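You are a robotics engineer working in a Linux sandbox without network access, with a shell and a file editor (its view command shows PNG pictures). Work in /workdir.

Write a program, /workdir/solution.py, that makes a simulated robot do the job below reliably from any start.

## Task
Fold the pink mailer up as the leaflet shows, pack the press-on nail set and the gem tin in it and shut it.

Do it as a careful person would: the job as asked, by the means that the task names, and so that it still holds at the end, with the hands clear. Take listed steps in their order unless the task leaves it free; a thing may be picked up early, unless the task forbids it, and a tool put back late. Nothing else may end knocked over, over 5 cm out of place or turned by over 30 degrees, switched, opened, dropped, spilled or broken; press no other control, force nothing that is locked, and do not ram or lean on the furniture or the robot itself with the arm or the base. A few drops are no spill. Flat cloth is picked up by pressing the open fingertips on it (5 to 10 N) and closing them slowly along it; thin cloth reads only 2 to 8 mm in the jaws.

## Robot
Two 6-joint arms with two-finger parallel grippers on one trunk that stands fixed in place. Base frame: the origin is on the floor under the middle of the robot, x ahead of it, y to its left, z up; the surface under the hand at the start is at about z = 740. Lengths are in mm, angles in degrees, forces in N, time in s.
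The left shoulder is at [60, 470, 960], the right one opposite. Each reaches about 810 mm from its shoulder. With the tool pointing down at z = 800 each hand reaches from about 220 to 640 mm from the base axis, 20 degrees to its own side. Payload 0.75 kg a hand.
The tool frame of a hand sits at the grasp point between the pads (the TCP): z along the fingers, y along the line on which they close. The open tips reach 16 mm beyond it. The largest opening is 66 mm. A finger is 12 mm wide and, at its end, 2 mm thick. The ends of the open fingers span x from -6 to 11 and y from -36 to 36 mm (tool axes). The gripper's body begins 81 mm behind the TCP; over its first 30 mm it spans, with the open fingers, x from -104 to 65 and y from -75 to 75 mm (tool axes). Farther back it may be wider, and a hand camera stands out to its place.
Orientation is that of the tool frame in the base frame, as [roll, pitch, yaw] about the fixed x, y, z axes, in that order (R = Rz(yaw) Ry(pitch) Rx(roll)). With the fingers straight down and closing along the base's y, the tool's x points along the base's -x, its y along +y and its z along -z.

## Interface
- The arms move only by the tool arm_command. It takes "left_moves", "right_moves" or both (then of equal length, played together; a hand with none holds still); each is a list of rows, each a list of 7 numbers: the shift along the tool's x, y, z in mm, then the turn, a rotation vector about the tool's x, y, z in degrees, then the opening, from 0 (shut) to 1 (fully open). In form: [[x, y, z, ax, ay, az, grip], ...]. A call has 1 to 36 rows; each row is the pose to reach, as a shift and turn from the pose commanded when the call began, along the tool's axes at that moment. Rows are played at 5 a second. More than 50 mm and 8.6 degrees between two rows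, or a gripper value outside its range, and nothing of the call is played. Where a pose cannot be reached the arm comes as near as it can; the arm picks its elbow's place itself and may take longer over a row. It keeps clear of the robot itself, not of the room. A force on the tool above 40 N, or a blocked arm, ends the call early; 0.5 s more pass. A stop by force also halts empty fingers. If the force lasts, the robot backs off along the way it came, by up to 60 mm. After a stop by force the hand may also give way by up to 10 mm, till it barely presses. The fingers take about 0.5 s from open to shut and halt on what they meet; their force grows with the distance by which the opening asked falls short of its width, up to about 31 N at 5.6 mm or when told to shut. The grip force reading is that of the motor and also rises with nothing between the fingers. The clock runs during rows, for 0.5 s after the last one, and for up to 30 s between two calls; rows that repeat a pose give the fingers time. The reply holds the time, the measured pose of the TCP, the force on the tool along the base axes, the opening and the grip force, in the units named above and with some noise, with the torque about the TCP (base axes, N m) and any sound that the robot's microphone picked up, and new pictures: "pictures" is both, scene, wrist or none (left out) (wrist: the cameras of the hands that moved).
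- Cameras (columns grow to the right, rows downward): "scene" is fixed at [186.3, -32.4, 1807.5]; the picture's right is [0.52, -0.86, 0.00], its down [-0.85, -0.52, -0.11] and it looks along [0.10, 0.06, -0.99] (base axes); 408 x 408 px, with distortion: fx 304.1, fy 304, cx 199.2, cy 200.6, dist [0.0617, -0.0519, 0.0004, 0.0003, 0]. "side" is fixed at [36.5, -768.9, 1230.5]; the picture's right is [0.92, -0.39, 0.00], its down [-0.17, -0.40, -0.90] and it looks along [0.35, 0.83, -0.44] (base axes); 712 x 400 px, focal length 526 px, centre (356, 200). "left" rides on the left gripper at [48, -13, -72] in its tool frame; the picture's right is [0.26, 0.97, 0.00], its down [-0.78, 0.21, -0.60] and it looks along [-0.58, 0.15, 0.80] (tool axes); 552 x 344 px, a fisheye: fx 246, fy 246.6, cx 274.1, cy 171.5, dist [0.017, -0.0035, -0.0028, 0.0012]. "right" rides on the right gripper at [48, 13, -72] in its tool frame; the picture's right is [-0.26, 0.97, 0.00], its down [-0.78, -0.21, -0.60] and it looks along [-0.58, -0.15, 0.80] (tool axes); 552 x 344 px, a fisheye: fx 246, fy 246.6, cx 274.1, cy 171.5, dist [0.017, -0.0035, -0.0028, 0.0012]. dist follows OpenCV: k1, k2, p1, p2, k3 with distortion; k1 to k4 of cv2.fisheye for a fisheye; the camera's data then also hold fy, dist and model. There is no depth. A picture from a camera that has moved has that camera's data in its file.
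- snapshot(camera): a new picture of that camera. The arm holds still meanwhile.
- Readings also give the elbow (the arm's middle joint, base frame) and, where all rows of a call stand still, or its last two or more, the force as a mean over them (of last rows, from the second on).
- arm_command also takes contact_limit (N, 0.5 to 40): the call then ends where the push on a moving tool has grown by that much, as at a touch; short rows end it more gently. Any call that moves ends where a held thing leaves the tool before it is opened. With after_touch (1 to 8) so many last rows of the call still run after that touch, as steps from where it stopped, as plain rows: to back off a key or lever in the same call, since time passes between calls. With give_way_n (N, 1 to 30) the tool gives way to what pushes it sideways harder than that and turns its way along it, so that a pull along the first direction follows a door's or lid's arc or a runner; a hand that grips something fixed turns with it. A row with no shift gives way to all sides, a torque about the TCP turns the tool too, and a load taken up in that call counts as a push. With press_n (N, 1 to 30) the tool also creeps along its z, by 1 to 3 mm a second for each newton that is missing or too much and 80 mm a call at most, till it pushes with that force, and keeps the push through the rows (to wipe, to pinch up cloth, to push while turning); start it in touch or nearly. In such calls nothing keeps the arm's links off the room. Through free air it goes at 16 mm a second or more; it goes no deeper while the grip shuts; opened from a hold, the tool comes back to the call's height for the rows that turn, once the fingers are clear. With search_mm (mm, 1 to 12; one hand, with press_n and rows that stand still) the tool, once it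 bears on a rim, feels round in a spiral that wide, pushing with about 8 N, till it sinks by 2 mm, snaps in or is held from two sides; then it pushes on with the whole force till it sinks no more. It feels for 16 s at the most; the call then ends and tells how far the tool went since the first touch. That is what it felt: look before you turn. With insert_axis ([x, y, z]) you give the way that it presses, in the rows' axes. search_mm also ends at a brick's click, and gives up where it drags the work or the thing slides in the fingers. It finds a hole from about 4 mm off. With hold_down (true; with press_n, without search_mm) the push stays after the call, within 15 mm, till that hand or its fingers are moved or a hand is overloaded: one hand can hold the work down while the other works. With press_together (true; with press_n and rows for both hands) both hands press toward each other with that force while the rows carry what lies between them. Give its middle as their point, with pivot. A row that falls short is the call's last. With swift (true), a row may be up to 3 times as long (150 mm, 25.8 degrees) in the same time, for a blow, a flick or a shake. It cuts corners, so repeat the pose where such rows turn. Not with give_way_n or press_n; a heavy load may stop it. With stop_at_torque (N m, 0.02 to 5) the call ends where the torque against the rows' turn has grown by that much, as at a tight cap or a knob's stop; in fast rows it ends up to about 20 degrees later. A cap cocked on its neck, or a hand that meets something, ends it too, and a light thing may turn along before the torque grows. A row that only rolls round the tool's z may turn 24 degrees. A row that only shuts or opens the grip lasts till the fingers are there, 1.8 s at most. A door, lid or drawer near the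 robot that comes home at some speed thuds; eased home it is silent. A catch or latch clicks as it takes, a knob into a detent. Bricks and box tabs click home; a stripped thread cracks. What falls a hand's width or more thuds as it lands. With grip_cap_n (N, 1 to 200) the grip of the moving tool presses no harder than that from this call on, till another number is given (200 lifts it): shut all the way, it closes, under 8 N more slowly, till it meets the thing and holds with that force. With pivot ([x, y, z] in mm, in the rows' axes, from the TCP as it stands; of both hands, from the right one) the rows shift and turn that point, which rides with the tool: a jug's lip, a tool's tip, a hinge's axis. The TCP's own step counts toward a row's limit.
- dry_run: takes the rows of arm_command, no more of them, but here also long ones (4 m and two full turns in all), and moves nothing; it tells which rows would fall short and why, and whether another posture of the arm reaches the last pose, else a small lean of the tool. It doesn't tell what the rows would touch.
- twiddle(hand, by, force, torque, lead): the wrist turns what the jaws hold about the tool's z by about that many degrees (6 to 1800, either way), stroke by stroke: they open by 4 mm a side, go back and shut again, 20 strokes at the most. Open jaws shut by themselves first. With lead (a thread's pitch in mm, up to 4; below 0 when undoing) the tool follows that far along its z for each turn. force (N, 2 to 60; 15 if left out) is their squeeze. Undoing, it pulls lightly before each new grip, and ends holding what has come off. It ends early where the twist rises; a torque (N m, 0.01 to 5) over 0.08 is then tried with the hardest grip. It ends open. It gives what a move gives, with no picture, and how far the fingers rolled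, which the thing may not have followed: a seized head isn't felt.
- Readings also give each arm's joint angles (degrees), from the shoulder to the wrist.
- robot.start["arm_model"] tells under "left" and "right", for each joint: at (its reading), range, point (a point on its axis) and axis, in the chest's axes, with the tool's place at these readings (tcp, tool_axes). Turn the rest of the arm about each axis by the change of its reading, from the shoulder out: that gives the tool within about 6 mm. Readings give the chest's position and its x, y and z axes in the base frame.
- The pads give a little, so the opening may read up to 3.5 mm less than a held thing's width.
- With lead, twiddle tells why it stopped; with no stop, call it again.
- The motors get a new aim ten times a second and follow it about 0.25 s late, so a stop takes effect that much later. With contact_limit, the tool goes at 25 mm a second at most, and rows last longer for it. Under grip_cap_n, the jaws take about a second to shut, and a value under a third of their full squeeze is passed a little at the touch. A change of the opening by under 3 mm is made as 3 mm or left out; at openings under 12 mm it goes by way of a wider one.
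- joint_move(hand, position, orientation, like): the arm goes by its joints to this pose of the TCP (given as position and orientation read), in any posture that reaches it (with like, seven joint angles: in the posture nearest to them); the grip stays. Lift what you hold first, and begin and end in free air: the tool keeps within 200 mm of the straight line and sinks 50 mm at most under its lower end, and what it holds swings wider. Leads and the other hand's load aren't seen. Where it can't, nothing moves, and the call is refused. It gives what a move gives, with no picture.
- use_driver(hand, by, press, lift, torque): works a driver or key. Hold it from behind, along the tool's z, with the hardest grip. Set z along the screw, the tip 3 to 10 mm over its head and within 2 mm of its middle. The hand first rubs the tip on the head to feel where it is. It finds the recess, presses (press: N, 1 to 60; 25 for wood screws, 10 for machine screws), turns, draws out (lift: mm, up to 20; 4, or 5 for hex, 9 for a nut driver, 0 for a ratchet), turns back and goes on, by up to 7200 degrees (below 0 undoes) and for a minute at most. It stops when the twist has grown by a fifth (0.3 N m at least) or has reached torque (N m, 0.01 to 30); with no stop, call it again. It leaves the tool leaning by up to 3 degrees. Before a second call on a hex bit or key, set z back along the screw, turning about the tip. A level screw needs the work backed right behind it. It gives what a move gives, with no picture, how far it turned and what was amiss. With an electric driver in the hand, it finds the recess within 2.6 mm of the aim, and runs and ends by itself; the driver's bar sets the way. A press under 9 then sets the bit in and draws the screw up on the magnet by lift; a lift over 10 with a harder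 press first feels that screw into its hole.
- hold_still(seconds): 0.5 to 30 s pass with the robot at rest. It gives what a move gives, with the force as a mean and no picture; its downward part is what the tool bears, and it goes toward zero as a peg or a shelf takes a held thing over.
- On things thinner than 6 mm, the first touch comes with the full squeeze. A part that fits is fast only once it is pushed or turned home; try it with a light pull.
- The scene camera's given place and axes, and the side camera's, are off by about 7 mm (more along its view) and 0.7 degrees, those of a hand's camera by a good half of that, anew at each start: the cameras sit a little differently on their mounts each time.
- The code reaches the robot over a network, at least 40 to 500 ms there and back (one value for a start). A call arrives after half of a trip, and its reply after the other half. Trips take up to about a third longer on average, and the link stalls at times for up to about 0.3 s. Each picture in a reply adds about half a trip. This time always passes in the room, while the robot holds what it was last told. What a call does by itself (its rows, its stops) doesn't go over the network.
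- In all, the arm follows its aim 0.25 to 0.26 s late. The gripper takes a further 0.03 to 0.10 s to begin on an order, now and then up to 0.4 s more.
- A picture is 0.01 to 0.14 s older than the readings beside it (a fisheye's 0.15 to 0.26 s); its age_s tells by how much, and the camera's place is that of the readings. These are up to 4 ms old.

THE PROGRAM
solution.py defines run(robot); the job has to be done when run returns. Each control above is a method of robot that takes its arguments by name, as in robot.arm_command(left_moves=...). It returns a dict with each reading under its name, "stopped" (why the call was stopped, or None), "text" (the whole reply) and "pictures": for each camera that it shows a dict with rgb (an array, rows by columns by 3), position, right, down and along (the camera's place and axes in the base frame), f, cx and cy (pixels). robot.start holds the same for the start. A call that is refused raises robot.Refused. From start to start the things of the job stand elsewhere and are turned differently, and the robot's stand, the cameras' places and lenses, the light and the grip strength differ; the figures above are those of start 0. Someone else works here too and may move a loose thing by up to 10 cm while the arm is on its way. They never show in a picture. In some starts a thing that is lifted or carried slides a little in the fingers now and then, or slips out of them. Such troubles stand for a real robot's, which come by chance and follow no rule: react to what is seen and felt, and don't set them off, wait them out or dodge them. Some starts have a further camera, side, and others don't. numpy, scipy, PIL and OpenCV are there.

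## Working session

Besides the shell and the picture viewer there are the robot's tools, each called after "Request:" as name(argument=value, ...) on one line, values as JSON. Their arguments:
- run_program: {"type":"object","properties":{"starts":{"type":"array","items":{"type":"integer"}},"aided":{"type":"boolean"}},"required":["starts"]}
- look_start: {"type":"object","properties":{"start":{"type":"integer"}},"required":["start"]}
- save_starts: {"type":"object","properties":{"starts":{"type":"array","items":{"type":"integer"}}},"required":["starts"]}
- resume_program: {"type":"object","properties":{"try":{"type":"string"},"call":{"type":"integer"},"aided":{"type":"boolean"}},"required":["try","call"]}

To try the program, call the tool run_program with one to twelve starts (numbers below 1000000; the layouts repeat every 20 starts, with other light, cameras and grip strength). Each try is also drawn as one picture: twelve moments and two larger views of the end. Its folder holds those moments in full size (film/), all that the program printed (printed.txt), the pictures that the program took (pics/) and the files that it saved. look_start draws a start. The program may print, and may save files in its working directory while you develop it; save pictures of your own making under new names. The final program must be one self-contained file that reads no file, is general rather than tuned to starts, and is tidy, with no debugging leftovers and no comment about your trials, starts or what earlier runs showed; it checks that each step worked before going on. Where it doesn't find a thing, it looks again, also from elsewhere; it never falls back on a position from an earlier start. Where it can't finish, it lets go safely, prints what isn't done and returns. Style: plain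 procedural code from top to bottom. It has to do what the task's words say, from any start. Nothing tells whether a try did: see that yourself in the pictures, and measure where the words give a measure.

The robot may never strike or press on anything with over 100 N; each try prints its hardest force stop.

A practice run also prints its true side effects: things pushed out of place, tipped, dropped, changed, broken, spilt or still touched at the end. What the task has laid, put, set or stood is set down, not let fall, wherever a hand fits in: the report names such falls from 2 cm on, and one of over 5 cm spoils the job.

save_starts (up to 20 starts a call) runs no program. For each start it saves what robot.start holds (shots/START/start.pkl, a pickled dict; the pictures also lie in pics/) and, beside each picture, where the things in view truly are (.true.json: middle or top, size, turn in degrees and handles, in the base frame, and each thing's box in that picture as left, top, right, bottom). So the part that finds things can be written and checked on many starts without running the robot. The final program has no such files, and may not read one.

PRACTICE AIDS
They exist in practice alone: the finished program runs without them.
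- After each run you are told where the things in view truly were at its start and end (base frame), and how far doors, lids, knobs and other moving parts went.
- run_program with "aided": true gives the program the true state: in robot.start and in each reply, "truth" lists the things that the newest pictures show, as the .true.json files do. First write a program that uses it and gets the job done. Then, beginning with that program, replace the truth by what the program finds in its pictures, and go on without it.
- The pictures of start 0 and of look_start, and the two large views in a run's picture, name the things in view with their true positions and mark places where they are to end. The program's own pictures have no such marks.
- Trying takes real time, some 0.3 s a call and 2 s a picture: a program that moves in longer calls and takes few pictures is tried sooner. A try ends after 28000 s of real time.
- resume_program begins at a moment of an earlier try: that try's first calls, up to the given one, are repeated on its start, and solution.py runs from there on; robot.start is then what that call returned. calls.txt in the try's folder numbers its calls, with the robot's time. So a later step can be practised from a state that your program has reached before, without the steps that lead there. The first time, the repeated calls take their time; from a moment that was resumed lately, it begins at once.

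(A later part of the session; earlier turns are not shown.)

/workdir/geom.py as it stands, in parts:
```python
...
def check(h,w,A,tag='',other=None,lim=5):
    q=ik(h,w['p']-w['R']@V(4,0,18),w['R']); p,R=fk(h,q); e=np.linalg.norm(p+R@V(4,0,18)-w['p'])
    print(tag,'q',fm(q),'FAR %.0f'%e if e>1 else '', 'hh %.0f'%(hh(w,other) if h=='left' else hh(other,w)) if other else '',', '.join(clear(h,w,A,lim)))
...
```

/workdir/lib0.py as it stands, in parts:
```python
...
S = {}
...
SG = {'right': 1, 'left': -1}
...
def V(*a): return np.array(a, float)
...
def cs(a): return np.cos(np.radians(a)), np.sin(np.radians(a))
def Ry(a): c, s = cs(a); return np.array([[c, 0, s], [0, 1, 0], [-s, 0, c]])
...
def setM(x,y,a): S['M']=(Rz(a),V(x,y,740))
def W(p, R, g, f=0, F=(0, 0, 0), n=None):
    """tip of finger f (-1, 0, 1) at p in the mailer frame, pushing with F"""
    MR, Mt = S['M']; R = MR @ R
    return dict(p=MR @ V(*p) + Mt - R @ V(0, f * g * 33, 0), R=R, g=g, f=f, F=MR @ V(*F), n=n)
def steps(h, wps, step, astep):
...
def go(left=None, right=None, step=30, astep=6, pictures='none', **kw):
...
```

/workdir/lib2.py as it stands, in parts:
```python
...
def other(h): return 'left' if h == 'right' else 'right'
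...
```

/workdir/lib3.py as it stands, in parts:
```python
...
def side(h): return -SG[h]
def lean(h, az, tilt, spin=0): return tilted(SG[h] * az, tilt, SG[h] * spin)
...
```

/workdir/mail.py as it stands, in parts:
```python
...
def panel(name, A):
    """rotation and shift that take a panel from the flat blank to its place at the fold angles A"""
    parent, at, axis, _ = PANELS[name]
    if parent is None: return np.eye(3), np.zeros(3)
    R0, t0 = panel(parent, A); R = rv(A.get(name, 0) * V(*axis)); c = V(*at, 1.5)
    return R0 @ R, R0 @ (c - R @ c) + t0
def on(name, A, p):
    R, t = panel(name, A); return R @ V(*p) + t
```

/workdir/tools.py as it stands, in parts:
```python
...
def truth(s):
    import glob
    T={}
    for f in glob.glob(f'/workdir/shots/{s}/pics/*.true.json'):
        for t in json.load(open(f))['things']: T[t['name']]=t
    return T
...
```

```bash
cd /workdir && cat lib2.py lib3.py e20.py tail.py mk geom.py
```

```text
def qof(h, a): return joints_for(h, a['p'] - a['R'] @ V(4, 0, 18), a['R'])
def shifted(w, d, **kw): return dict(w, p=w['p'] + S['M'][0] @ V(*d), F=np.zeros(3), n=None, **kw)
def backed(w, d, **kw): return dict(w, p=w['p'] - w['R'][:, 2] * d, F=np.zeros(3), n=None, **kw)
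def pushing(w, F, n=None): return dict(w, F=S['M'][0] @ V(*F), n=n)
def swing(h, a, b):
    """from a to b with the joints turning evenly"""
    qa, qb = qof(h, a), qof(h, b); n = int(np.ceil(abs(qb - qa).max() / 12)) + 1; out = []
    for u in np.arange(1, n + 1) / n:
        p, R = true_of(h, qa + (qb - qa) * u); p = p + R @ V(4, 0, 18); p[2] = max(p[2], min(a['p'][2], b['p'][2]))
        out.append(dict(b, p=p, R=R, g=a['g'] + (b['g'] - a['g']) * u, F=np.zeros(3), n=None))
    return out
def over(h, w, z=90):
    a = S['aim'][h]; a1 = shifted(a, (0, 0, max(0, 740 + z - a['p'][2]))); b1 = shifted(w, (0, 0, max(0, 740 + z - w['p'][2])))
    return [a1] + swing(h, a1, b1) + [w]
def hold(h, x, y, az, tilt=30, F=14, z=60, spin=0):
    w = W((x, y, 3), tilted(az, tilt, spin), 0)
    go(**{h: over(h, shifted(w, (0, 0, 15)), z)}, step=40, astep=8)
    go(**{h: [w, pushing(w, (0, 0, -F))]}, step=15)
def sync():
    look('scene'); m = S['T']['pink mailer']; setM(m['centre'][0], m['centre'][1], m['yaw'] + 90)
def fork(wall, s, a, t, az=0, u=36, w=10, g=0.1, flip=1, n0=0):
    ear = (wall[0] + 'ear', s); k = 1 if wall == 'back' else -1
    z = tilted(-90 * s + s * az, t)[:, 2]; d = panel(wall, {wall: a})[0].T @ -z
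    A = {wall: a, ear: np.degrees(np.arctan2(d[2], s * d[1]))}; n = panel(ear, A)[0][:, 2] * -s * flip
    return W(on(ear, A, (k * (51.5 + u), s * (85 + w), 1.5 + n0)), np.c_[np.cross(n, z), n, z], g), A
def lift_edge(h, x, s, hinge, r, top, t=15, F=8, spin=0, tag=''):
    R = tilted(-90 * s, t, spin); f = s if spin == 0 else -s
    def arc(a, r, F): c, sn = cs(a); return W((x, s * (hinge + r * c), 1 + r * sn), R, 1, f, F=(0, -s * F * c, -F * sn))
    go(**{h: over(h, W((x, s * (hinge + r + 12), 15), R, 1, f), 50)}, step=40, astep=8)
    go(**{h: [W((x, s * (hinge + r + 12), 1), R, 1, f, F=(0, 0, -3)), W((x, s * (hinge + r), 1), R, 1, f, F=(0, 0, -3)), W((x, s * (hinge + r), 1), R, 1, f, F=(0, -s * F, -1))]}, step=6)
    go(**{h: [arc(a, r, F) for a in range(5, top + 1, 5)]}, step=5); look(h); st(tag + ' lifted', [h])
    go(**{h: [arc(top, r, 0), arc(top - 10, r + 15, 0)]}, step=10); look(h); st(tag + ' left', [h])
def shove(wall, s, a, t, az, spin, u=42, L=14, gap=0):
    """shut fingers behind the wall, their flank on its side edge"""
    k = 1 if wall == 'back' else -1
    R = tilted(-s * (90 + az), t, -s * spin); Rw, tw = panel(wall, {wall: a}); d = Rw.T @ -R[:, 2]
    m = unit(V(0, 0, -1) + d * d[2]); p = V(k * (51.5 + u), s * 85, 0) - d * L + m * (4.5 + 0.4 * L + gap)
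    if p[2] > -5 - gap: p[2] = -5 - gap
    return W(Rw @ p + tw, R, 0)
def drag(x,y):
    RL=tilted(-90,20,0); RR=tilted(90,20,0)
    go(left=[W((20,75,25),RL,0)],right=[W((20,-75,25),RR,0)])
    go(left=[W((20,75,3),RL,0,F=(0,0,-4))],right=[W((20,-75,3),RR,0,F=(0,0,-4))],step=15)
    setM(x,y,0)
    go(left=[W((20,75,3),RL,0,F=(0,0,-4))],right=[W((20,-75,3),RR,0,F=(0,0,-4))],step=8)
    go(left=[W((20,75,40),RL,0)],right=[W((20,-75,40),RR,0)],step=15); sync(); st('dragged')
def lift(h, name, edge, R, f, top, F=8, A={}, z=50):
    """edge: point on the free edge of a flat flap"""
    _, at, axis, _ = PANELS[name]; out = np.cross((0, 0, 1), axis)
    def arc(a, r=0, F=0, dn=0):
        Rp, t = panel(name, {**A, name: a}); return W(Rp @ (V(*edge, 1) + out * r) + t, R, 1, f, F=-F * Rp @ out - V(0, 0, dn))
    go(**{h: over(h, shifted(arc(0, 12), (0, 0, 14)), z)}, step=40, astep=8)
    go(**{h: [arc(0, 12, 0, 3), arc(0, 0, 0, 3), arc(0, 0, F, 1)]}, step=6)
    go(**{h: [arc(a, 0, F) for a in range(5, top + 1, 5)]}, step=5); look(h); st(str(name) + ' lifted', [h])
    go(**{h: [arc(top), arc(top - 10, 15)]}, step=10); look(h); st(str(name) + ' left', [h])
def other(h): return 'left' if h == 'right' else 'right'
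def lift(h, name, edge, R, f, top, F=9, A={}, z=50, dbg=0, up=0):
    """edge: point on the free edge of a flat flap"""
    _, at, axis, _ = PANELS[name]; out = np.cross(axis, (0, 0, 1)) * -1; o = other(h); H = S['aim'][o]
    def arc(a, r=0, F=0, dn=0):
        Rp, t = panel(name, {**A, name: a}); return W(Rp @ (V(*edge, 1) + out * r) + t, R, 1, f, F=-F * Rp @ out + (up * Rp[:, 2] if a and F else 0) - V(0, 0, dn))
    def both(ws, **kw):
        ws = [dict(w, n=1) for w in steps(h, ws, kw.pop('step'), 6)]
        go(**{h: ws, o: [dict(H, F=H['F'] - 0.7 * w['F'] * V(1, 1, 0), n=1) for w in ws]})
    go(**{h: over(h, shifted(arc(0, 12), (0, 0, 14)), z)}, step=40, astep=8)
    go(**{h: [arc(0, 12, 0, 5), arc(0, 0, 0, 5)]}, step=6)
    if dbg: look(h, 'scene'); st('edge', [h])
    both([arc(0, 0, F, 3)], step=6)
    if dbg: look(h, 'scene'); st('push', [h])
    for part in ((2, 5), (10, 15), range(20, top + 1, 5)) if dbg else ([2, *range(5, top + 1, 5)],):
        both([arc(a, 0, F) for a in part], step=5); look(h, 'scene'); st(str(name) + ' lifted', [h])
    both([arc(top), arc(top - 10, 15)], step=10); look(h, 'scene'); st(str(name) + ' left', [h])
def under(wall, a, y=None, g=1):
    k = 1 if wall == 'back' else -1
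    Rw, t = panel(wall, {wall: a}); p = V(k * 96, -(y or np.interp(a, [0, 10, 30], [92, 88, 76])), np.interp(a, [0, 10, 30, 90, 150], [3, 1, -8, -7, -6]))
    return W(Rw @ p + t, tilted(90, 55), g, -1, F=Rw[:, 2] * 3 * (a > 0))
def calm(w): return dict(w, F=np.zeros(3))
def fork(wall, a, g=0.1, F=3.7, u=40, w=10, t=47):
    ear = (wall[0] + 'ear', -1); k = 1 if wall == 'back' else -1
    z = tilted(90, t)[:, 2]; Rw = panel(wall, {wall: a})[0]; d = Rw.T @ -z
    A = {wall: a, ear: np.degrees(np.arctan2(d[2], -d[1]))}; n = panel(ear, A)[0][:, 2]
    return W(on(ear, A, (k * (51.5 + u), -85 - w, 1.5)), np.c_[np.cross(n, z), n, z], g, F=Rw[:, 2] * F * (a > 0))
def pry(wall, top):
    k = 1 if wall == 'back' else -1; R = fork(wall, 0)['R']
    go(right=[W((k * 91, -150, 18), R, 0.7, -1), W((k * 91, -142, 4), R, 0.7, -1), W((k * 91, -102, 4), R, 0.7, -1), dict(fork(wall, 0), n=4)], step=10); look('right', 'side'); st('fork', ['right'])
    last = 0
    for a in (25, top):
        go(right=[fork(wall, b) for b in np.linspace(last, a, 6)[1:]]); look('side', 'scene'); st('a%d %.1f %.1f' % (a, S['r']['right_opening'], S['r']['right_finger_force']), ['right']); last = a
    go(right=[calm(fork(wall, top, 0.4)), calm(fork(wall, top * 0.45, 0.5))]); look('side', 'scene'); st('open', ['right'])
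def fork(wall, a, gap=None, F=1, deep=None):
    """outer finger behind the wall where the flap hangs on it, inner finger before the flap"""
    k, u, y = (1, 115, -77) if wall == 'back' else (-1, 42, -85)
    t = np.interp(a, [0, 50, 120, 160], [47, 50, 48, 42])
    gap = gap or np.interp(a, [0, 30, 110, 150], [9, 13, 13, 20])
    deep = np.interp(a, [0, 20, 60, 120], [-8, 3, 8, 10]) if deep is None else deep
    z = tilted(90, t)[:, 2]; Rw, tw = panel(wall, {wall: a})
    n = panel(wall, {wall: min(a, 50 + a * 0.5)})[0][:, 2]; n = unit(n - z * (n @ z))
    p = Rw @ V(k * (51.5 + u), y, 0) + tw; d = z * deep
    if a > 90: d = d - Rw[:, 2] * (d @ Rw[:, 2])
    return W(p + d, np.c_[np.cross(n, z), n, z], gap / 66, -1, F=Rw[:, 2] * F * 160 / u * min(1, a / 10))
def sweep(wall, a, b, **kw): return [fork(wall, c, **kw) for c in np.linspace(a, b, int(abs(b - a) / 6) + 2)[1:]]
def enter(wall):
    x, y = (166, -77) if wall == 'back' else (-93, -85); R = fork(wall, 0)['R']
    go(right=over('right', W((x, y - 65, 18), R, 0.7, -1), 50), step=40, astep=8)
    go(right=[W((x, y - 57, 4), R, 0.7, -1), W((x, y - 17, 4), R, 0.7, -1), dict(fork(wall, 0), n=4)], step=10); look('right'); st('fork', ['right'])
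def see(tag, *cams): look(*(cams or ('right', 'scene'))); st(tag, ['right'])
def lift(h, name, edge, R, f, top, F=9, A={}, z=50):
    _, at, axis, _ = PANELS[name]; out = np.cross(axis, (0, 0, 1)) * -1; o = other(h); H = S['aim'][o]
    def arc(a, r=0, F=0, dn=0):
        Rp, t = panel(name, {**A, name: a}); return W(Rp @ (V(*edge, 1) + out * r) + t, R, 1, f, F=-F * Rp @ out - V(0, 0, dn))
    def both(ws, step):
        ws = [dict(w, n=1) for w in steps(h, ws, step, 6)]
        go(**{h: ws, o: [dict(H, F=H['F'] - 0.7 * w['F'] * V(1, 1, 0), n=1) for w in ws]})
    go(**{h: over(h, shifted(arc(0, 12), (0, 0, 14)), z)}, step=40, astep=8)
    go(**{h: [arc(0, 12, 0, 5), arc(0, 0, 0, 5)]}, step=6)
    both([arc(0, 0, F, 3)], 6)
    both([arc(a, 0, F) for a in [2, *range(5, top + 1, 5)]], 5); look(h, 'scene'); st(str(name) + ' lifted', [h])
    both([arc(top), arc(top - 10, 15)], 10); look(h, 'scene'); st(str(name) + ' left', [h])
def fork(wall, a, gap=None, F=None, deep=None):
    """outer finger behind the wall where the ear hangs on it, inner finger before the ear"""
    k, u, flip = (1, 36, -1) if wall == 'back' else (-1, 42, 1)
    t = np.interp(a, [0, 50, 120, 160], [46, 56, 56, 50] if k > 0 else [46, 50, 48, 45])
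    gap = gap or np.interp(a, [0, 112, 125], [6.5, 6.5, 35])
    deep = np.interp(a, [0, 30, 70, 112, 125], [-8, -6, 3, 3, 10]) if deep is None else deep
    F = np.interp(a, [0, 10, 110, 130, 160], [0, 1.5, 2, 5, 7]) if F is None else F
    z = tilted(90, t)[:, 2]; Rw, tw = panel(wall, {wall: a})
    n = panel(wall, {wall: np.interp(a, [0, 10, 80, 112, 160], [0, 28, 98, 118, 105])})[0][:, 2]; n = unit(n - z * (n @ z))
    p = Rw @ V(k * (51.5 + u), -85, 0) + tw; d = z * deep
    if a > 90: d = d - Rw[:, 2] * (d @ Rw[:, 2])
    y = n * flip
    return W(p + d, np.c_[np.cross(y, z), y, z], gap / 66, -flip, F=Rw[:, 2] * F)
def enter(wall):
    x = 87 if wall == 'back' else -93; w = fork(wall, 0); R, f = w['R'], w['f']
    go(right=over('right', W((x, -150, 18), R, 0.6, f), 100), step=40, astep=8)
    go(right=[W((x, -142, 4), R, 0.6, f), W((x, -102, 4), R, 0.6, f), dict(w, n=4)], step=10); look('right'); st('fork', ['right'])
def hold(h, x, y, az, tilt=30, F=14, z=60, spin=0, g=0):
    w = W((x, y, 3), tilted(az, tilt, spin), g)
    go(**{h: over(h, shifted(w, (0, 0, 15)), z)}, step=40, astep=8)
    go(**{h: [w, pushing(w, (0, 0, -F))]}, step=15)
def tk(a, y=-60, F=0.9, gap=0): return W(on('tuck', {'back': a}, (222, y, -10 - gap)), tilted(np.interp(a, [50, 160], [88, 105]), 62, 90), 0, F=panel('back', {'back': a})[0][:, 2] * F)
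def tk(a, y=-60, F=0.9, gap=0): return W(on('tuck', {'back': a}, (222, y, np.interp(a, [50, 90, 130], [-14, -9, -4]) - gap)), tilted(np.interp(a, [50, 160], [88, 105]), 62, 90), 0, F=panel('back', {'back': a})[0][:, 2] * F)
def fork(wall, a, gap=None, F=None, deep=None):
    """outer finger behind the wall where the ear hangs on it, inner finger before the ear"""
    k, u, flip = (1, 36, 1) if wall == 'back' else (-1, 42, 1)
    t = np.interp(a, [0, 50, 120, 160], [46, 57, 57, 50] if k > 0 else [46, 50, 48, 45])
    gap = gap or np.interp(a, [0, 112, 128], [7, 7, 35])
    deep = np.interp(a, [0, 30, 70, 112, 125], [-8, -4, 4, 4, 10]) if deep is None else deep
    F = np.interp(a, [0, 10, 110, 130, 160], [0, 2, 3, 5, 8]) if F is None else F
    z = tilted(90 + k * np.interp(a, [60, 90, 115, 130], [0, 8, 8, 0]), t)[:, 2]; Rw, tw = panel(wall, {wall: a})
    n = panel(wall, {wall: np.interp(a, [0, 10, 80, 112, 160], [0, 22, 90, 115, 105])})[0][:, 2]; n = unit(n - z * (n @ z))
    p = Rw @ V(k * (51.5 + u), -85, 0) + tw; d = z * deep
    if a > 90: d = d - Rw[:, 2] * (d @ Rw[:, 2])
    y = n * flip
    return W(p + d, np.c_[np.cross(y, z), y, z], gap / 66, -flip, F=Rw[:, 2] * F)
def hold(h, x, y, R, F=14, z=60, g=0):
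    w = W((x, y, 4), R, g)
    go(**{h: over(h, shifted(w, (0, 0, 15)), z)}, step=40, astep=8)
    go(**{h: [w, pushing(w, (0, 0, -F))]}, step=15)
def fork(wall, a, gap=None, F=None, deep=None, az=0, n0=0):
    """outer finger behind the wall where the ear hangs on it, inner finger before the ear"""
    k, u = (1, 37) if wall == 'back' else (-1, 42)
    t = np.interp(a, [0, 50, 120, 160], [46, 57, 57, 50] if k > 0 else [46, 50, 48, 45])
    gap = gap or np.interp(a, [0, 30, 112, 128], [10, 13, 13, 35])
    deep = np.interp(a, [0, 20, 60, 120], [-8, 2, 7, 10]) if deep is None else deep
    F = np.interp(a, [0, 10, 110, 130, 160], [0, 4.5, 4.5, 6, 9]) if F is None else F
    z = tilted(90 + k * az, t)[:, 2]; Rw, tw = panel(wall, {wall: a})
    n = panel(wall, {wall: min(a, 105)})[0][:, 2]; n = unit(n - z * (n @ z))
    p = Rw @ V(k * (51.5 + u), -85, -n0) + tw; d = z * deep
    if d @ Rw[:, 2] > 0: d = d - Rw[:, 2] * (d @ Rw[:, 2])
    return W(p + d, np.c_[np.cross(n, z), n, z], gap / 66, -1, F=Rw[:, 2] * F)
def flatten(wall, a):
    go(right=[fork(wall, a, az=6), dict(fork(wall, a, az=12, gap=4.5, deep=2), n=4), dict(fork(wall, a, az=12, gap=4.5, deep=2), n=3)]); see('flat %.1f %.1f' % (S['r']['right_opening'], S['r']['right_finger_force']), 'side', 'right')
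    go(right=[dict(fork(wall, a, az=8, gap=14), n=2)])
def flatten(wall, a):
    go(right=[fork(wall, a, az=4, deep=-3), dict(fork(wall, a, az=10, gap=5.5, deep=-5), n=4), dict(fork(wall, a, az=10, gap=5.5, deep=-5), n=2)]); see('flat %.1f %.1f' % (S['r']['right_opening'], S['r']['right_finger_force']), 'side', 'right')
    go(right=[dict(fork(wall, a, az=8, gap=14), n=2)])
def side(h): return -SG[h]
def lean(h, az, tilt, spin=0): return tilted(SG[h] * az, tilt, SG[h] * spin)
def ear(h, wall, a, e, gap=0, F=1.1, r=35):
    s = side(h); k = 1 if wall == 'back' else -1; name = (wall[0] + 'ear', s); A = {wall: a, name: e}
    az = np.interp(e, [0, 60, 150], [100, 85, 55] if k > 0 else [80, 90, 105])
    return W(on(name, A, (k * (51.5 + 22), s * (85 + r), -np.interp(e, [0, 60], [9, 5]) - gap)), lean(h, az, 45, 180), 0, F=panel(name, A)[0][:, 2] * F)
def ear(h, wall, a, e, gap=0, F=1.1, r=35):
    s = side(h); k = 1 if wall == 'back' else -1; name = (wall[0] + 'ear', s); A = {wall: a, name: e}
    R = lean(h, np.interp(e, [0, 60, 150], [100, 85, 62]), np.interp(e, [60, 150], [45, 38]), 180) if k > 0 else lean(h, np.interp(e, [0, 60, 150], [80, 90, 100]), 45, 90)
    return W(on(name, A, (k * (51.5 + 22), s * (85 + r), -np.interp(e, [0, 60], [9, 5]) - gap)), R, 0, F=panel(name, A)[0][:, 2] * F)
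def ang(n): return S['T']['pink mailer ' + n]['now']
def see(tag, *cams, h='right'): look(*(cams or (h, 'scene'))); st(tag, [h])
def fold_ear(h, wall, top=152):
    a = ang(wall + ' wall')
    go(**{h: over(h, ear(h, wall, a, 0, 12, 0, 70), 90)}, step=40, astep=8)
    go(**{h: [ear(h, wall, a, 0, 12, 0)]}, step=15); last = 0
    for e in (60, 110, top):
        go(**{h: [ear(h, wall, a, b) for b in np.linspace(last, e, 6)[1:]]}); see('%s ear %d' % (wall, e), h, 'scene', h=h); last = e
    go(**{h: [ear(h, wall, a, b, F=0) for b in range(top - 10, 60, -15)]}); go(**{h: [backed(S['aim'][h], 60)]}); see('left', h, 'scene', h=h)
def main(robot):
    init(robot); setM(347,48,8.2)
    drag(370,-5); drag(368,0)
    go(right=[W((60,-160,60),tilted(90,15),1)])
    hold('left',-17,30,Ry(-12)@tilted(-90,10,180),F=24,z=110); sync(); st('hold')
    lift('right',('bear',-1),(80,-133),tilted(90,15),-1,55,F=7); sync()
    enter('back')
    go(right=sweep('back',0,103),astep=8); see('a100','side','scene')
    flatten('back',103)
    go(right=[fork('back',a,gap=30,F=F,az=az,deep=4,n0=n0) for a,F,az,n0 in ((90,3,8,0),(75,1,16,0),(60,0,25,3),(46,0,32,9))])
    go(right=[backed(S['aim']['right'],65)]); see('rest'); sync()
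    hold('left',22,35,tilted(-90,20,180),F=24,z=25); sync(); st('hold')
    lift('right',('fear',-1),(-80,-133),tilted(90,15),-1,55,F=7,z=110); sync()
    enter('front')
    go(right=sweep('front',0,92),astep=8); see('a92')
    flatten('front',92)
    go(right=sweep('front',92,145),astep=8); see('a145')
    go(right=sweep('front',145,70,gap=35,F=0,deep=5)); go(right=[backed(S['aim']['right'],70)]); see('rest','right','scene','side'); sync()
    hold('left',0,145,tilted(-90,35,-90),F=20,z=100); sync(); look('left'); st('hold')
    go(right=over('right',tk(42,-150,0),170),step=40,astep=8)
    go(right=[tk(42,-60,0)],step=15)
    go(right=[tk(b) for b in np.linspace(42,146,14)[1:]],step=15); see('to 146','scene','side','right')
    go(right=[tk(b,F=0) for b in range(135,60,-10)]+[tk(65,-150,0)],step=20); see('back','scene','side','left'); sync()
    fold_ear('right','back'); sync(); fold_ear('right','front'); sync()
    look('side')
def run(robot):
    import traceback
    try: main(robot)
    except Exception: log(traceback.format_exc())
    dump()
#!/bin/sh
cat lib0.py mail.py lib2.py lib3.py $1 tail.py > solution.py
exec(open('/workdir/lib0.py').read()); exec(open('/workdir/mail.py').read())
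import cv2
def boxpts(x,y,z,d=6):
    g=[np.linspace(a,b,max(2,int((b-a)/d)+1)) for a,b in (x,y,z)]
    P=np.stack(np.meshgrid(*g,indexing='ij'),-1).reshape(-1,3)
    return P[(np.isin(P[:,0],x))|(np.isin(P[:,1],y))|(np.isin(P[:,2],z))]
def fingerpts():
    o=[]
    for z in np.r_[np.arange(18,-10,-3),np.arange(-12,-72,-5)]:
        x0=np.interp(-z,[-18,45,72],[-1,-32,-30]); x1=np.interp(-z,[-18,45,72],[9,27,22]); t=np.interp(-z,[-18,30,50,72],[4,22,27,30])
        o.append(boxpts((x0,x1),(0,t),(z,z+1e-3),5))
    P=np.vstack(o); 
    k=[]
    for z in np.unique(P[:,2].round(1)):
        Q=P[P[:,2].round(1)==z]; k.append(Q[(Q[:,0]==Q[:,0].min())|(Q[:,0]==Q[:,0].max())|(Q[:,1]==0)|(Q[:,1]==Q[:,1].max())])
    return np.unique(np.vstack(k).round(1),axis=0)
FP=fingerpts()
BODY={'rail':boxpts((-30,20),(-77,77),(-96,-70)),'d405':boxpts((-104,-30),(-21,21),(-125,-86)),'motor':boxpts((-30,30),(-25,25),(-200,-96),10)}
def handpts(h,p,R,g):
    """p: point between the tips"""
    tcp=p-R@V(4,0,18); o=dict(BODY); o['eye']=boxpts((20,62),tuple(SG[h]*13+np.array([-14,14.])),(-87,-66))
    for f in (1,-1):
        P=FP*[1,f,1]+[0,f*g*33,0]; o['tip%+d'%f]=P[P[:,2]>8]; o['fin%+d'%f]=P[P[:,2]<=8]
    return {k:v@R.T+tcp for k,v in o.items()}
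def polyd(P,poly):
    a=np.array(poly,float); b=np.roll(a,-1,0); e=b-a; w=P[:,None]-a[None]
    t=np.clip((w*e).sum(-1)/(e*e).sum(-1),0,1); d=np.linalg.norm(w-t[...,None]*e,axis=-1).min(1)
    c=((a[:,1]>P[:,None,1])!=(b[:,1]>P[:,None,1]))&(P[:,None,0]<a[:,0]+(P[:,None,1]-a[:,1])*e[:,0]/np.where(e[:,1]==0,1e-9,e[:,1]))
    return np.where(c.sum(1)%2==1,0,d)
def pname(n): return n if isinstance(n,str) else n[0]+'RL'[n[1]>0]
def clear(h,w,A,lim=6):
    MR,Mt=S['M']; H=handpts(h,w['p'],w['R'],w['g']); out=[]
    for k,P in H.items():
        z=P[:,2].min()-740
        if z<lim and k[:3]!='tip' and k[:3]!='fin' or z<-1.5: out.append('%s/table %.0f'%(k,z))
        d=np.hypot(np.maximum(P[:,0]-184,0),np.maximum(P[:,2]-833,0)).min()
        if d<15: out.append('%s/stand %.0f'%(k,d))
        Q=(P-Mt)@MR
        for n in PANELS:
            R,t=panel(n,A); L=(Q-t)@R-[0,0,1.5]; m=abs(L[:,2])<lim+2
            if m.any():
                d=np.hypot(polyd(L[m,:2],PANELS[n][3]),np.maximum(abs(L[m,2])-1.5,0)).min()
                if d<lim: out.append('%s/%s %.0f'%(k,pname(n),d))
    return out
def hh(wl,wr):
    from scipy.spatial import cKDTree
    a=np.vstack(list(handpts('left',wl['p'],wl['R'],wl['g']).values())); b=np.vstack(list(handpts('right',wr['p'],wr['R'],wr['g']).values()))
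    return cKDTree(a).query(b)[0].min()
def check(h,w,A,tag='',other=None,lim=5):
    q=ik(h,w['p']-w['R']@V(4,0,18),w['R']); p,R=fk(h,q); e=np.linalg.norm(p+R@V(4,0,18)-w['p'])
    print(tag,'q',fm(q),'FAR %.0f'%e if e>1 else '', 'hh %.0f'%(hh(w,other) if h=='left' else hh(other,w)) if other else '',', '.join(clear(h,w,A,lim)))
def draw(items,A,size=330,span=520):
    """three views"""
    MR,Mt=S['M']; ims=[]
    for ax,c in (((1,0),(0,20)),((1,2),(0,120)),((0,2),(20,120))):
        im=np.full((size,size,3),255,np.uint8); k=size/span
        def px(P): return np.c_[size/2+(P[:,ax[0]]-c[0])*k*(-1 if ax[0]==1 else 1),size/2-(P[:,ax[1]]-c[1])*k].round().astype(np.int32)
        for h,w in items:
            for n,P in handpts(h,w['p'],w['R'],w['g']).items(): cv2.polylines(im,[cv2.convexHull(px((P-Mt)@MR))],True,(0,0,200) if h=='left' else (0,120,0),1)
        for n in PANELS:
            R,t=panel(n,A); P=np.c_[np.array(PANELS[n][3]),np.full(len(PANELS[n][3]),1.5)]@R.T+t; cv2.polylines(im,[px(P)],True,(230,60,140),1)
        ims.append(im)
    return np.hstack(ims)
```

```bash
cd /workdir && cat tools.py vw.py p1.py; ls runs runs/020_start18 runs/020_start18/pics | head -120; tail -15 runs/020*/log.txt | cut -c1-200
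```

```text
import pickle, json, numpy as np, cv2
from PIL import Image
def load(s): return pickle.load(open(f'/workdir/shots/{s}/start.pkl','rb'))
def truth(s):
    import glob
    T={}
    for f in glob.glob(f'/workdir/shots/{s}/pics/*.true.json'):
        for t in json.load(open(f))['things']: T[t['name']]=t
    return T
def project(p, X):
    X=np.asarray(X,float); R=np.array([p['right'],p['down'],p['along']]); q=(X-np.array(p['position']))@R.T
    fx=p['f']; fy=p.get('fy',fx); m=p.get('model')
    if m=='fisheye':
        r=np.hypot(q[...,0],q[...,1]); th=np.arctan2(r,q[...,2]); k=p['dist']; t2=th*th
        s=th*(1+t2*(k[0]+t2*(k[1]+t2*(k[2]+t2*k[3]))))/np.maximum(r,1e-9)
        x,y=q[...,0]*s,q[...,1]*s
    else:
        x,y=q[...,0]/q[...,2],q[...,1]/q[...,2]
        if m=='radial':
            k1,k2,p1,p2,k3=p['dist']; r2=x*x+y*y; g=1+r2*(k1+r2*(k2+r2*k3))
            x,y=x*g+2*p1*x*y+p2*(r2+2*x*x), y*g+p1*(r2+2*y*y)+2*p2*x*y
    return np.stack([fx*x+p['cx'],fy*y+p['cy']],-1)
def rays(p,uv):
    uv=np.asarray(uv,float); fx=p['f']; fy=p.get('fy',fx); m=p.get('model')
    x=(uv[...,0]-p['cx'])/fx; y=(uv[...,1]-p['cy'])/fy
    if m=='fisheye':
        d=np.hypot(x,y); th=d.copy(); k=p['dist']
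        for _ in range(8): t2=th*th; th=d/(1+t2*(k[0]+t2*(k[1]+t2*(k[2]+t2*k[3]))))
        s=np.sin(th)/np.maximum(d,1e-9); v=np.stack([x*s,y*s,np.cos(th)],-1)
    else:
        if m=='radial':
            k1,k2,p1,p2,k3=p['dist']; x0,y0=x,y
            for _ in range(8):
                r2=x*x+y*y; g=1+r2*(k1+r2*(k2+r2*k3))
                x,y=(x0-2*p1*x*y-p2*(r2+2*x*x))/g,(y0-p1*(r2+2*y*y)-2*p2*x*y)/g
        v=np.stack([x,y,np.ones_like(x)],-1); v/=np.linalg.norm(v,axis=-1,keepdims=True)
    return v@np.array([p['right'],p['down'],p['along']])
def onplane(p,uv,z=740):
    d=rays(p,uv); o=np.array(p['position']); return o+d*((z-o[2])/d[...,2])[...,None]
def rect(p,xr,yr,z=742,res=1.0,M=None):
    xs=np.arange(xr[1],xr[0],-res); ys=np.arange(yr[1],yr[0],-res)
    X=np.stack(list(np.meshgrid(xs,ys,indexing='ij'))+[np.full((len(xs),len(ys)),z,float)],-1)
    if M is not None: X=X@M[0].T+M[1]
    uv=project(p,X).astype(np.float32)
    return cv2.remap(p['rgb'],uv[...,0],uv[...,1],cv2.INTER_CUBIC)
def mframe(T):
    m=T['pink mailer']; a=np.radians(m['yaw']+90)
    if 'pink mailer left inner wall' in T and 'pink mailer right inner wall' in T:
        v=np.array(T['pink mailer left inner wall']['handles'][0])-np.array(T['pink mailer right inner wall']['handles'][0]); a=np.arctan2(v[1],v[0])-np.pi/2
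    return np.array([[np.cos(a),-np.sin(a),0],[np.sin(a),np.cos(a),0],[0,0,1]]), np.array([m['centre'][0],m['centre'][1],0.])
def sheet(ims,cols,fn,scale=1):
    ims=[cv2.resize(i,None,fx=scale,fy=scale,interpolation=cv2.INTER_CUBIC if scale>1 else cv2.INTER_AREA) if scale!=1 else i for i in ims]
    h=max(i.shape[0] for i in ims); w=max(i.shape[1] for i in ims); rows=(len(ims)+cols-1)//cols
    o=np.zeros((rows*h,cols*w,3),np.uint8)
    for k,i in enumerate(ims): o[k//cols*h:k//cols*h+i.shape[0],k%cols*w:k%cols*w+i.shape[1]]=i[...,:3]
    Image.fromarray(o).save(fn)
import glob
def rundir(n): return glob.glob('/workdir/runs/%03d_*'%n)[0]
def rlog(n): return pickle.load(open(rundir(n)+'/log.pkl','rb'))
def pics(n,cams=None):
    return [(i,c,p) for i,(tag,cmd,r) in enumerate(rlog(n)) for c,p in r.get('pictures',{}).items() if cams is None or c in cams]
def lab(im,t):
    im=np.ascontiguousarray(im).copy(); cv2.putText(im,str(t),(4,16),0,0.55,(0,0,0),3); cv2.putText(im,str(t),(4,16),0,0.55,(255,255,0),1); return im
import sys; from tools import *
def crop(p,c,half,size):
    uv=project(p,np.array(c,float)); d=np.linalg.norm(np.array(c)-p['position']); h=half*p['f']/d
    Mx=np.array([[2*h/size,0,uv[0]-h],[0,2*h/size,uv[1]-h*0.75]])
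    return cv2.warpAffine(p['rgb'],Mx,(size,int(size*0.75)),flags=cv2.INTER_CUBIC|cv2.WARP_INVERSE_MAP)
if __name__=='__main__':
    n=int(sys.argv[1]); cams=sys.argv[2].split(','); lo,hi=map(int,sys.argv[3].split('-')); cols=int(sys.argv[4]) if len(sys.argv)>4 else 3
    L=rlog(n); ims=[]
    for i,c,p in pics(n,cams):
        k=L[i][1]['n']
        if lo<=k<=hi:
            t=L[i][1]['M'][1]
            im=crop(p,t+[0,0,50],170 if c=='side' else 230,400) if c in('side','scene') else cv2.resize(p['rgb'],(400,249),interpolation=cv2.INTER_AREA)
            ims.append(lab(im,'%d %s'%(k,c)))
    sheet(ims,cols,'v/a.png')
from geom import *
exec(open('lib2.py').read()); exec(open('lib3.py').read())
setM(368,0,0)
for h in ('right','left'):
 hf=W((0,-side(h)*145,4),lean(other(h),90,35,-90),0)
 for wall in ('front','back'):
  for e,gap in ((0,12),(0,0),(30,0),(60,0),(90,0),(120,0),(150,0)):
    A={'front':75,'back':76,(wall[0]+'ear',side(h)):e}
    if wall=='back': A['fear',side(h)]=80
    check(h,ear(h,wall,A[wall],e,gap),A,'%s %d'%(wall,e),hf,lim=3)
runs:
002_start0
003_start18
004_start18
005_start18
006_start18
007_start18
008_start18
009_start18
010_start18
011_start18
012_start18
013_start18
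014_start18
015_start18
016_start18
017_start18
018_start18
019_start18
020_start18

runs/020_start18:
calls.txt
film
film.png
log.pkl
log.txt
pics
printed.txt
solution.py

runs/020_start18/pics:
000_left.json
000_left.png
000_right.json
000_right.png
000_scene.json
000_scene.png
000_side.json
000_side.png
006_scene.json
006_scene.png
012_scene.json
012_scene.png
017_scene.json
017_scene.png
023_right.json
023_right.png
024_scene.json
024_scene.png
026_right.json
026_right.png
027_scene.json
027_scene.png
028_scene.json
028_scene.png
032_right.json
032_right.png
035_side.json
035_side.png
036_scene.json
036_scene.png
038_side.json
038_side.png
039_right.json
039_right.png
044_right.json
044_right.png
045_scene.json
045_scene.png
046_scene.json
046_scene.png
050_scene.json
050_scene.png
057_right.json
057_right.png
058_scene.json
058_scene.png
060_right.json
060_right.png
061_scene.json
061_scene.png
062_scene.json
062_scene.png
066_right.json
066_right.png
069_right.json
069_right.png
070_scene.json
070_scene.png
072_side.json
072_side.png
073_right.json
073_right.png
077_right.json
077_right.png
078_scene.json
078_scene.png
081_right.json
081_right.png
083_scene.json
083_scene.png
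084_side.json
084_side.png
085_scene.json
085_scene.png
089_scene.json
089_scene.png
090_left.json
090_left.png
096_scene.json
096_scene.png
097_side.json
097_side.png
098_right.json
098_right.png
100_scene.json
100_scene.png
101_side.json
101_side.png
58 a92 R(-47 -84 37)e(5 -5 -1)F(-6 -5 1) | fw=92 bw=47 rfe=15 rbe=-2 | (366 6 741) -89.0 
61 flat 5.5 1.5 R(-48 -91 46)e(4 -3 -0)F(4 6 -9) | fw=89 bw=47 rbe=-2 | (366 5 741) -89.0 
65 a145 R(-28 -76 23)e(-6 2 -2)F(-13 -5 9) | fw=102 bw=47 rfe=12 rbe=-2 | (375 5 741) -83.0 
70 rest R(-66 -133 84)e(2 1 1)F(5 4 -6) | fw=56 bw=47 rfe=11 rbe=-2 | (375 5 741) -83.0 
75 hold L(5 139 6)e(0 -0 2)F(-4 5 27) R(-90 -130 84)e(0 -0 2)F(3 2 -6) | fw=56 bw=46 rfe=11 rbe=-2 | (369 10 742) -83.0 
81 to 146 R(-86 -60 103)e(1 0 1)F(3 -0 5) | fw=56 bw=138 l=13 lbe=-4 rfe=11 rbe=-2 rlw=10 | (369 10 741) -83.0 
85 back R(134 -150 147)e(-2 -0 -4)F(13 4 -4) | fw=56 bw=73 rfe=11 rbe=-2 rlw=10 | (369 10 742) -83.0 
92 back ear 60 R(32 -108 29)e(0 0 -1)F(8 3 -6) | fw=56 bw=73 rfe=11 rbe=56 rlw=10 | (369 9 743) -83.0 1
95 back ear 110 R(24 -80 32)e(-0 -0 -1)F(4 1 -4) | fw=56 bw=70 rfe=11 rbe=105 rlw=10 | (369 9 742) -83.0 
98 back ear 152 R(38 -58 30)e(1 -1 1)F(-6 -6 4) | fw=56 bw=62 rfe=11 rbe=144 rlw=10 | (369 9 742) -83.0 
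102 left R(22 -145 74)e(-2 1 0)F(7 3 -6) | fw=56 bw=62 rfe=11 rbe=78 rlw=10 | (369 9 742) -83.0 
109 front ear 60 R(-43 -106 36)e(-1 2 1)F(-8 -3 3) | fw=62 bw=62 low=2 rfe=56 rbe=78 rlw=10 | (370 9 745) -83.0 2
112 front ear 110 R(-35 -79 40)e(-0 0 1)F(-7 -6 4) | fw=53 bw=62 rfe=109 rbe=78 rlw=10 | (370 9 742) -83.0 
115 front ear 152 R(-46 -56 33)e(-0 1 1)F(-7 -7 4) | fw=51 bw=62 rfe=145 rbe=78 rlw=10 | (370 9 742) -83.0 
119 left R(-40 -147 79)e(-2 0 -0)F(6 3 -6) | fw=50 bw=62 rfe=78 rbe=78 rlw=10 | (370 9 742) -83.0 
```

View /workdir/start0/pics/000_side.png

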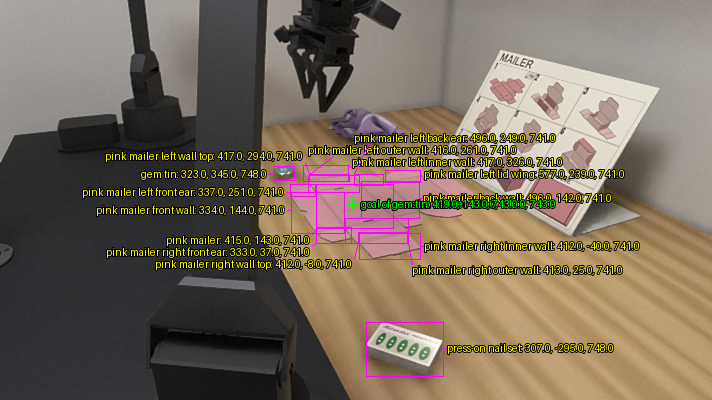

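```bash
cd /workdir && python vw.py 20 side,scene,right 112-125 3; python - <<'E'
from tools import *
import json
T=truth(0)
for k,t in T.items(): print(json.dumps(t)[:420])
E
```

```text
{"name": "pink mailer", "centre": [415.0, 143.0, 741.0], "size": [176.0, 103.0, 3.0], "yaw": -91.0, "tilt": 0, "foot_top_z": [740.0, 743.0], "box": [71, -15, 215, 118]}
{"name": "press-on nail set", "centre": [307.0, -295.0, 748.0], "size": [88.0, 54.0, 17.0], "yaw": -49.0, "tilt": 0, "foot_top_z": [740.0, 757.0]}
{"name": "pink mailer inside", "top": [419.0, 143.0, 743.0], "size": [132.0, 76.0], "yaw": -91.0}
{"name": "gem tin", "centre": [323.0, 345.0, 748.0], "size": [48.0, 48.0, 17.0], "yaw": -101.0, "tilt": 0, "foot_top_z": [740.0, 757.0], "box": [289, 0, 335, 43]}
{"name": "pink mailer left inner wall", "centre": [417.0, 326.0, 741.0], "handles": [[418.0, 347.0, 741.0]], "moves": "turns", "axis": [1.0, -0.01, 0.0], "pivot": [417.0, 297.0, 741.0], "now": -0.0, "shut_open": [90.0, 0.0], "box": [240, 45, 306, 125]}
{"name": "pink mailer left wall top", "centre": [417.0, 294.0, 741.0], "moves": "turns", "axis": [1.0, -0.01, 0.0], "pivot": [417.0, 290.0, 741.0], "now": -0.0, "shut_open": [90.0, 0.0], "box": [235, 43, 260, 115]}
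{"name": "pink mailer left outer wall", "centre": [416.0, 261.0, 741.0], "moves": "turns", "axis": [1.0, -0.01, 0.0], "pivot": [416.0, 231.0, 741.0], "now": -0.0, "shut_open": [90.0, 0.0], "box": [191, 26, 257, 118]}
{"name": "pink mailer left front ear", "centre": [337.0, 251.0, 741.0], "handles": [[341.0, 268.0, 741.0]], "moves": "turns", "axis": [1.0, -0.01, 0.0], "pivot": [334.0, 229.0, 741.0], "now": -0.0, "shut_open": [90.0, 0.0], "box": [206, -18, 255, 36]}
{"name": "pink mailer left back ear", "centre": [496.0, 249.0, 741.0], "handles": [[492.0, 266.0, 741.0]], "moves": "turns", "axis": [1.0, -0.01, 0.0], "pivot": [498.0, 227.0, 741.0], "now": 0.0, "shut_open": [90.0, 0.0], "box": [188, 105, 224, 143]}
{"name": "pink mailer front wall", "centre": [334.0, 144.0, 741.0], "moves": "turns", "axis": [0.01, 1.0, 0.0], "pivot": [363.0, 144.0, 741.0], "now": 0.0, "shut_open": [90.0, 0.0], "box": [75, -57, 227, 55]}
{"name": "pink mailer right front ear", "centre": [333.0, 37.0, 741.0], "handles": [[337.0, 20.0, 741.0]], "moves": "turns", "axis": [-1.0, 0.01, 0.0], "pivot": [332.0, 59.0, 741.0], "now": -0.0, "shut_open": [90.0, 0.0], "box": [61, -34, 113, 25]}
{"name": "pink mailer left lid wing", "centre": [577.0, 239.0, 741.0], "handles": [[587.0, 259.0, 741.0]], "moves": "turns", "axis": [1.0, -0.01, 0.0], "pivot": [574.0, 218.0, 741.0], "now": 0.0, "shut_open": [90.0, 0.0], "box": [181, 154, 208, 189]}
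{"name": "pink mailer back wall", "centre": [496.0, 142.0, 741.0], "moves": "turns", "axis": [-0.01, -1.0, 0.0], "pivot": [466.0, 142.0, 741.0], "now": -0.0, "shut_open": [90.0, 0.0], "box": [84, 66, 194, 129]}
{"name": "pink mailer right inner wall", "centre": [412.0, -40.0, 741.0], "handles": [[412.0, -61.0, 741.0]], "moves": "turns", "axis": [-1.0, 0.01, 0.0], "pivot": [412.0, -11.0, 741.0], "now": -0.0, "shut_open": [90.0, 0.0], "box": [20, -4, 83, 89]}
{"name": "pink mailer right wall top", "centre": [412.0, -8.0, 741.0], "moves": "turns", "axis": [-1.0, 0.01, 0.0], "pivot": [412.0, -4.0, 741.0], "now": -0.0, "shut_open": [90.0, 0.0], "box": [44, 6, 81, 81]}
{"name": "pink mailer right outer wall", "centre": [413.0, 25.0, 741.0], "moves": "turns", "axis": [-1.0, 0.01, 0.0], "pivot": [413.0, 55.0, 741.0], "now": -0.0, "shut_open": [90.0, 0.0], "box": [44, -7, 111, 93]}
```

View /workdir/v/a.png

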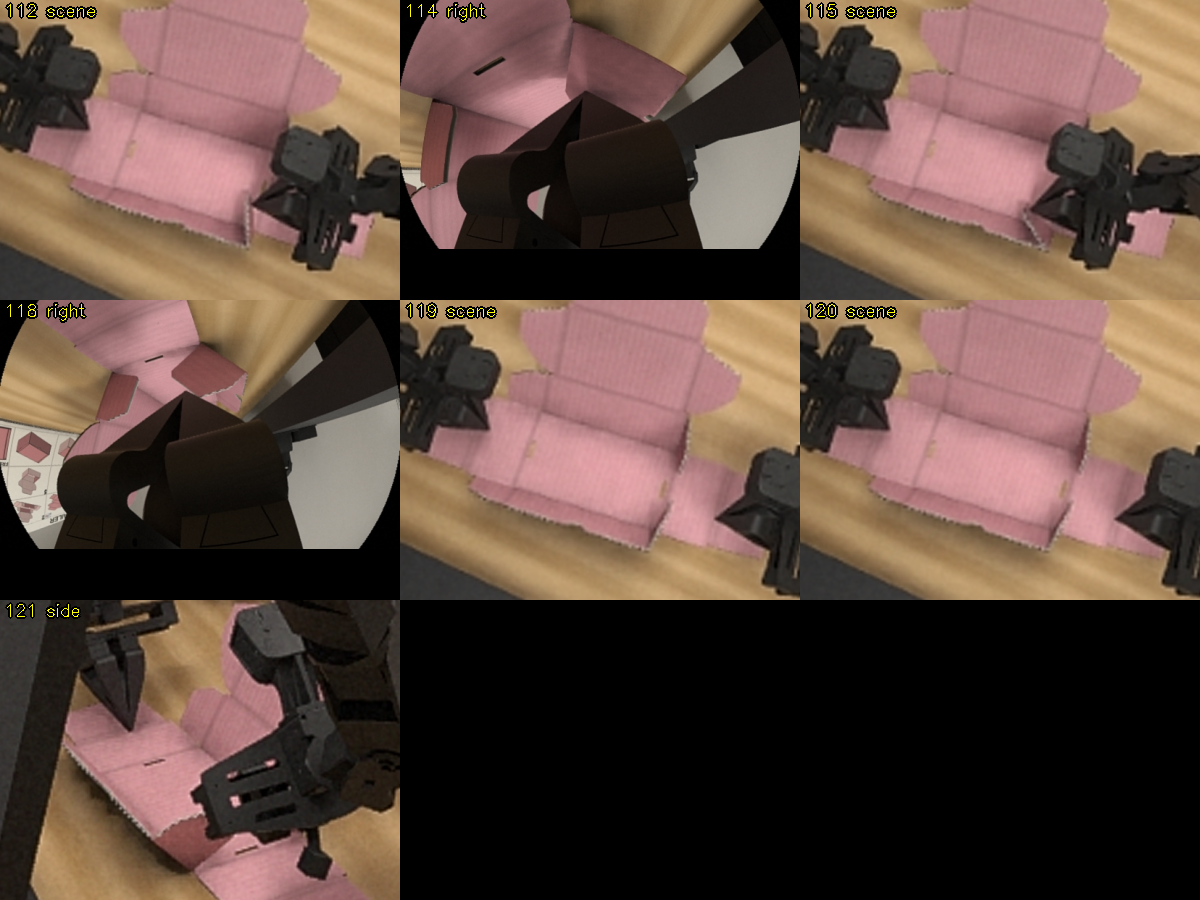

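```bash
cd /workdir && cat > lib4.py <<'E'
def hemR(h, t, back=12): return Ry(-back) @ lean(h, 90, t, 180)
def sideA(h, a, b): s = side(h); return {('outer', s): a, ('top', s): min(b, 80 + (b - 80) * 0.1), ('inner', s): b - min(b, 80 + (b - 80) * 0.1)}
def flap(h, a, b, r, t, g, f, F=0, P=0, n=0, x=0):
    """a fingertip on the outside of the inner wall, r from its hinge"""
    s = side(h); A = sideA(h, a, b); Rp = panel(('inner', s), A)[0]
    return W(on(('inner', s), A, (x, s * (154.1 + r), n)), hemR(h, t), g, f * SG[h], F=Rp[:, 2] * F - Rp[:, 1] * s * P)
def against(h, ws, step=6, k=0.7):
    o = other(h); H = S['aim'][o]; ws = [dict(w, n=1) for w in steps(h, ws, step, 6)]
    return go(**{h: ws, o: [dict(H, F=H['F'] * V(0, 0, 1) - k * w['F'] * V(1, 1, 0), n=1) for w in ws]})
def hem(h, b, r=38):
    w = flap(h, 90, b, r, 0, 0, -1, n=-np.interp(b, [90, 150], [1, 0])); MR, Mt = S['M']; p = MR.T @ (w['p'] - Mt)
    t = np.interp(b, [90, 130, 175], [18, 12, 0]); gap = (90 - side(h) * p[1]) / cs(t)[0]
    return W(p, hemR(h, t), gap / 66, -SG[h], F=(0, 0, -1))
E
cat > p1.py <<'E'
from geom import *
for f in '234': exec(open('lib%s.py'%f).read())
setM(368,0,0)
h='right'; hf=W((0,145,4),lean('left',90,35,-90),0)
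for fw in (55,88):
  B={'front':fw,'back':fw,('fear',-1):90,('bear',-1):90}
  for a,b,r,t in ((0,0,60.5,15),(0,55,60.5,15),(15,45,42,15),(50,38,42,15),(90,38,42,15),(90,85,42,15)):
    check(h,flap(h,a,b,r,t,1,1),{**B,**sideA(h,a,b)},'%d %d'%(a,b),hf,lim=3)
  for b in (90,110,130,150,170,180):
    w=hem(h,b); check(h,w,{**B,**sideA(h,90,b)},'hem %d g%.0f'%(b,w['g']*66),hf,lim=3)
E
python p1.py; sed -i 's/lib3.py/lib3.py lib4.py/' mk
```

```text
0 0 q (42 26 121 14 15 -152)  hh 277 tip+1/table -2, tip+1/innerR 3
0 55 q (45 19 116 5 26 -141)  hh 257 tip+1/innerR 2
15 45 q (47 21 113 4 27 -138)  hh 242 tip+1/innerR 0, fin+1/innerR 0
50 38 q (51 21 104 1 36 -131)  hh 207 tip+1/innerR 0, fin+1/innerR 3
90 38 q (56 29 88 -2 43 -124)  hh 138 tip+1/innerR 0
90 85 q (57 35 85 -3 41 -122)  hh 115 tip+1/innerR 0
hem 90 g49 q (52 29 101 4 28 -133)  hh 176 tip+1/outerR 0, tip-1/innerR 0
hem 110 g47 q (53 31 99 -0 30 -128)  hh 167 tip+1/outerR 0, tip-1/innerR 0
hem 130 g40 q (54 33 98 -4 32 -124)  hh 162 tip+1/outerR 0, fin+1/outerR 3, tip-1/innerR 0
hem 150 g29 q (55 35 95 -10 38 -119)  hh 156 tip+1/outerR 0, fin+1/outerR 2, tip-1/innerR 0
hem 170 g17 q (56 37 92 -13 44 -115)  hh 153 tip+1/outerR 0, fin+1/outerR 0, fin+1/topR 3, tip-1/innerR 0, fin-1/innerR 1
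hem 180 g10 q (56 37 91 -14 45 -115)  hh 154 tip+1/outerR 0, fin+1/outerR 0, fin+1/topR 2, tip-1/innerR 0, fin-1/topR 2, fin-1/innerR 0
0 0 q (42 26 121 14 15 -152)  hh 277 tip+1/table -2, tip+1/innerR 3
0 55 q (45 19 116 5 26 -141)  hh 257 tip+1/innerR 2
15 45 q (47 21 113 4 27 -138)  hh 242 tip+1/innerR 0, fin+1/innerR 0
50 38 q (51 21 104 1 36 -131)  hh 207 tip+1/innerR 0, fin+1/innerR 3
90 38 q (56 29 88 -2 43 -124)  hh 138 tip+1/innerR 0
90 85 q (57 35 85 -3 41 -122)  hh 115 tip+1/innerR 0
hem 90 g49 q (52 29 101 4 28 -133)  hh 176 tip+1/outerR 0, tip-1/innerR 0
hem 110 g47 q (53 31 99 -0 30 -128)  hh 167 tip+1/outerR 0, tip-1/innerR 0
hem 130 g40 q (54 33 98 -4 32 -124)  hh 162 tip+1/outerR 0, fin+1/outerR 3, tip-1/innerR 0
hem 150 g29 q (55 35 95 -10 38 -119)  hh 156 tip+1/outerR 0, fin+1/outerR 2, tip-1/innerR 0
hem 170 g17 q (56 37 92 -13 44 -115)  hh 153 tip+1/outerR 0, fin+1/outerR 0, fin+1/topR 3, tip-1/innerR 0, fin-1/innerR 1
hem 180 g10 q (56 37 91 -14 45 -115)  hh 154 tip+1/outerR 0, fin+1/outerR 0, fin+1/topR 2, tip-1/innerR 0, fin-1/topR 2, fin-1/innerR 0
```

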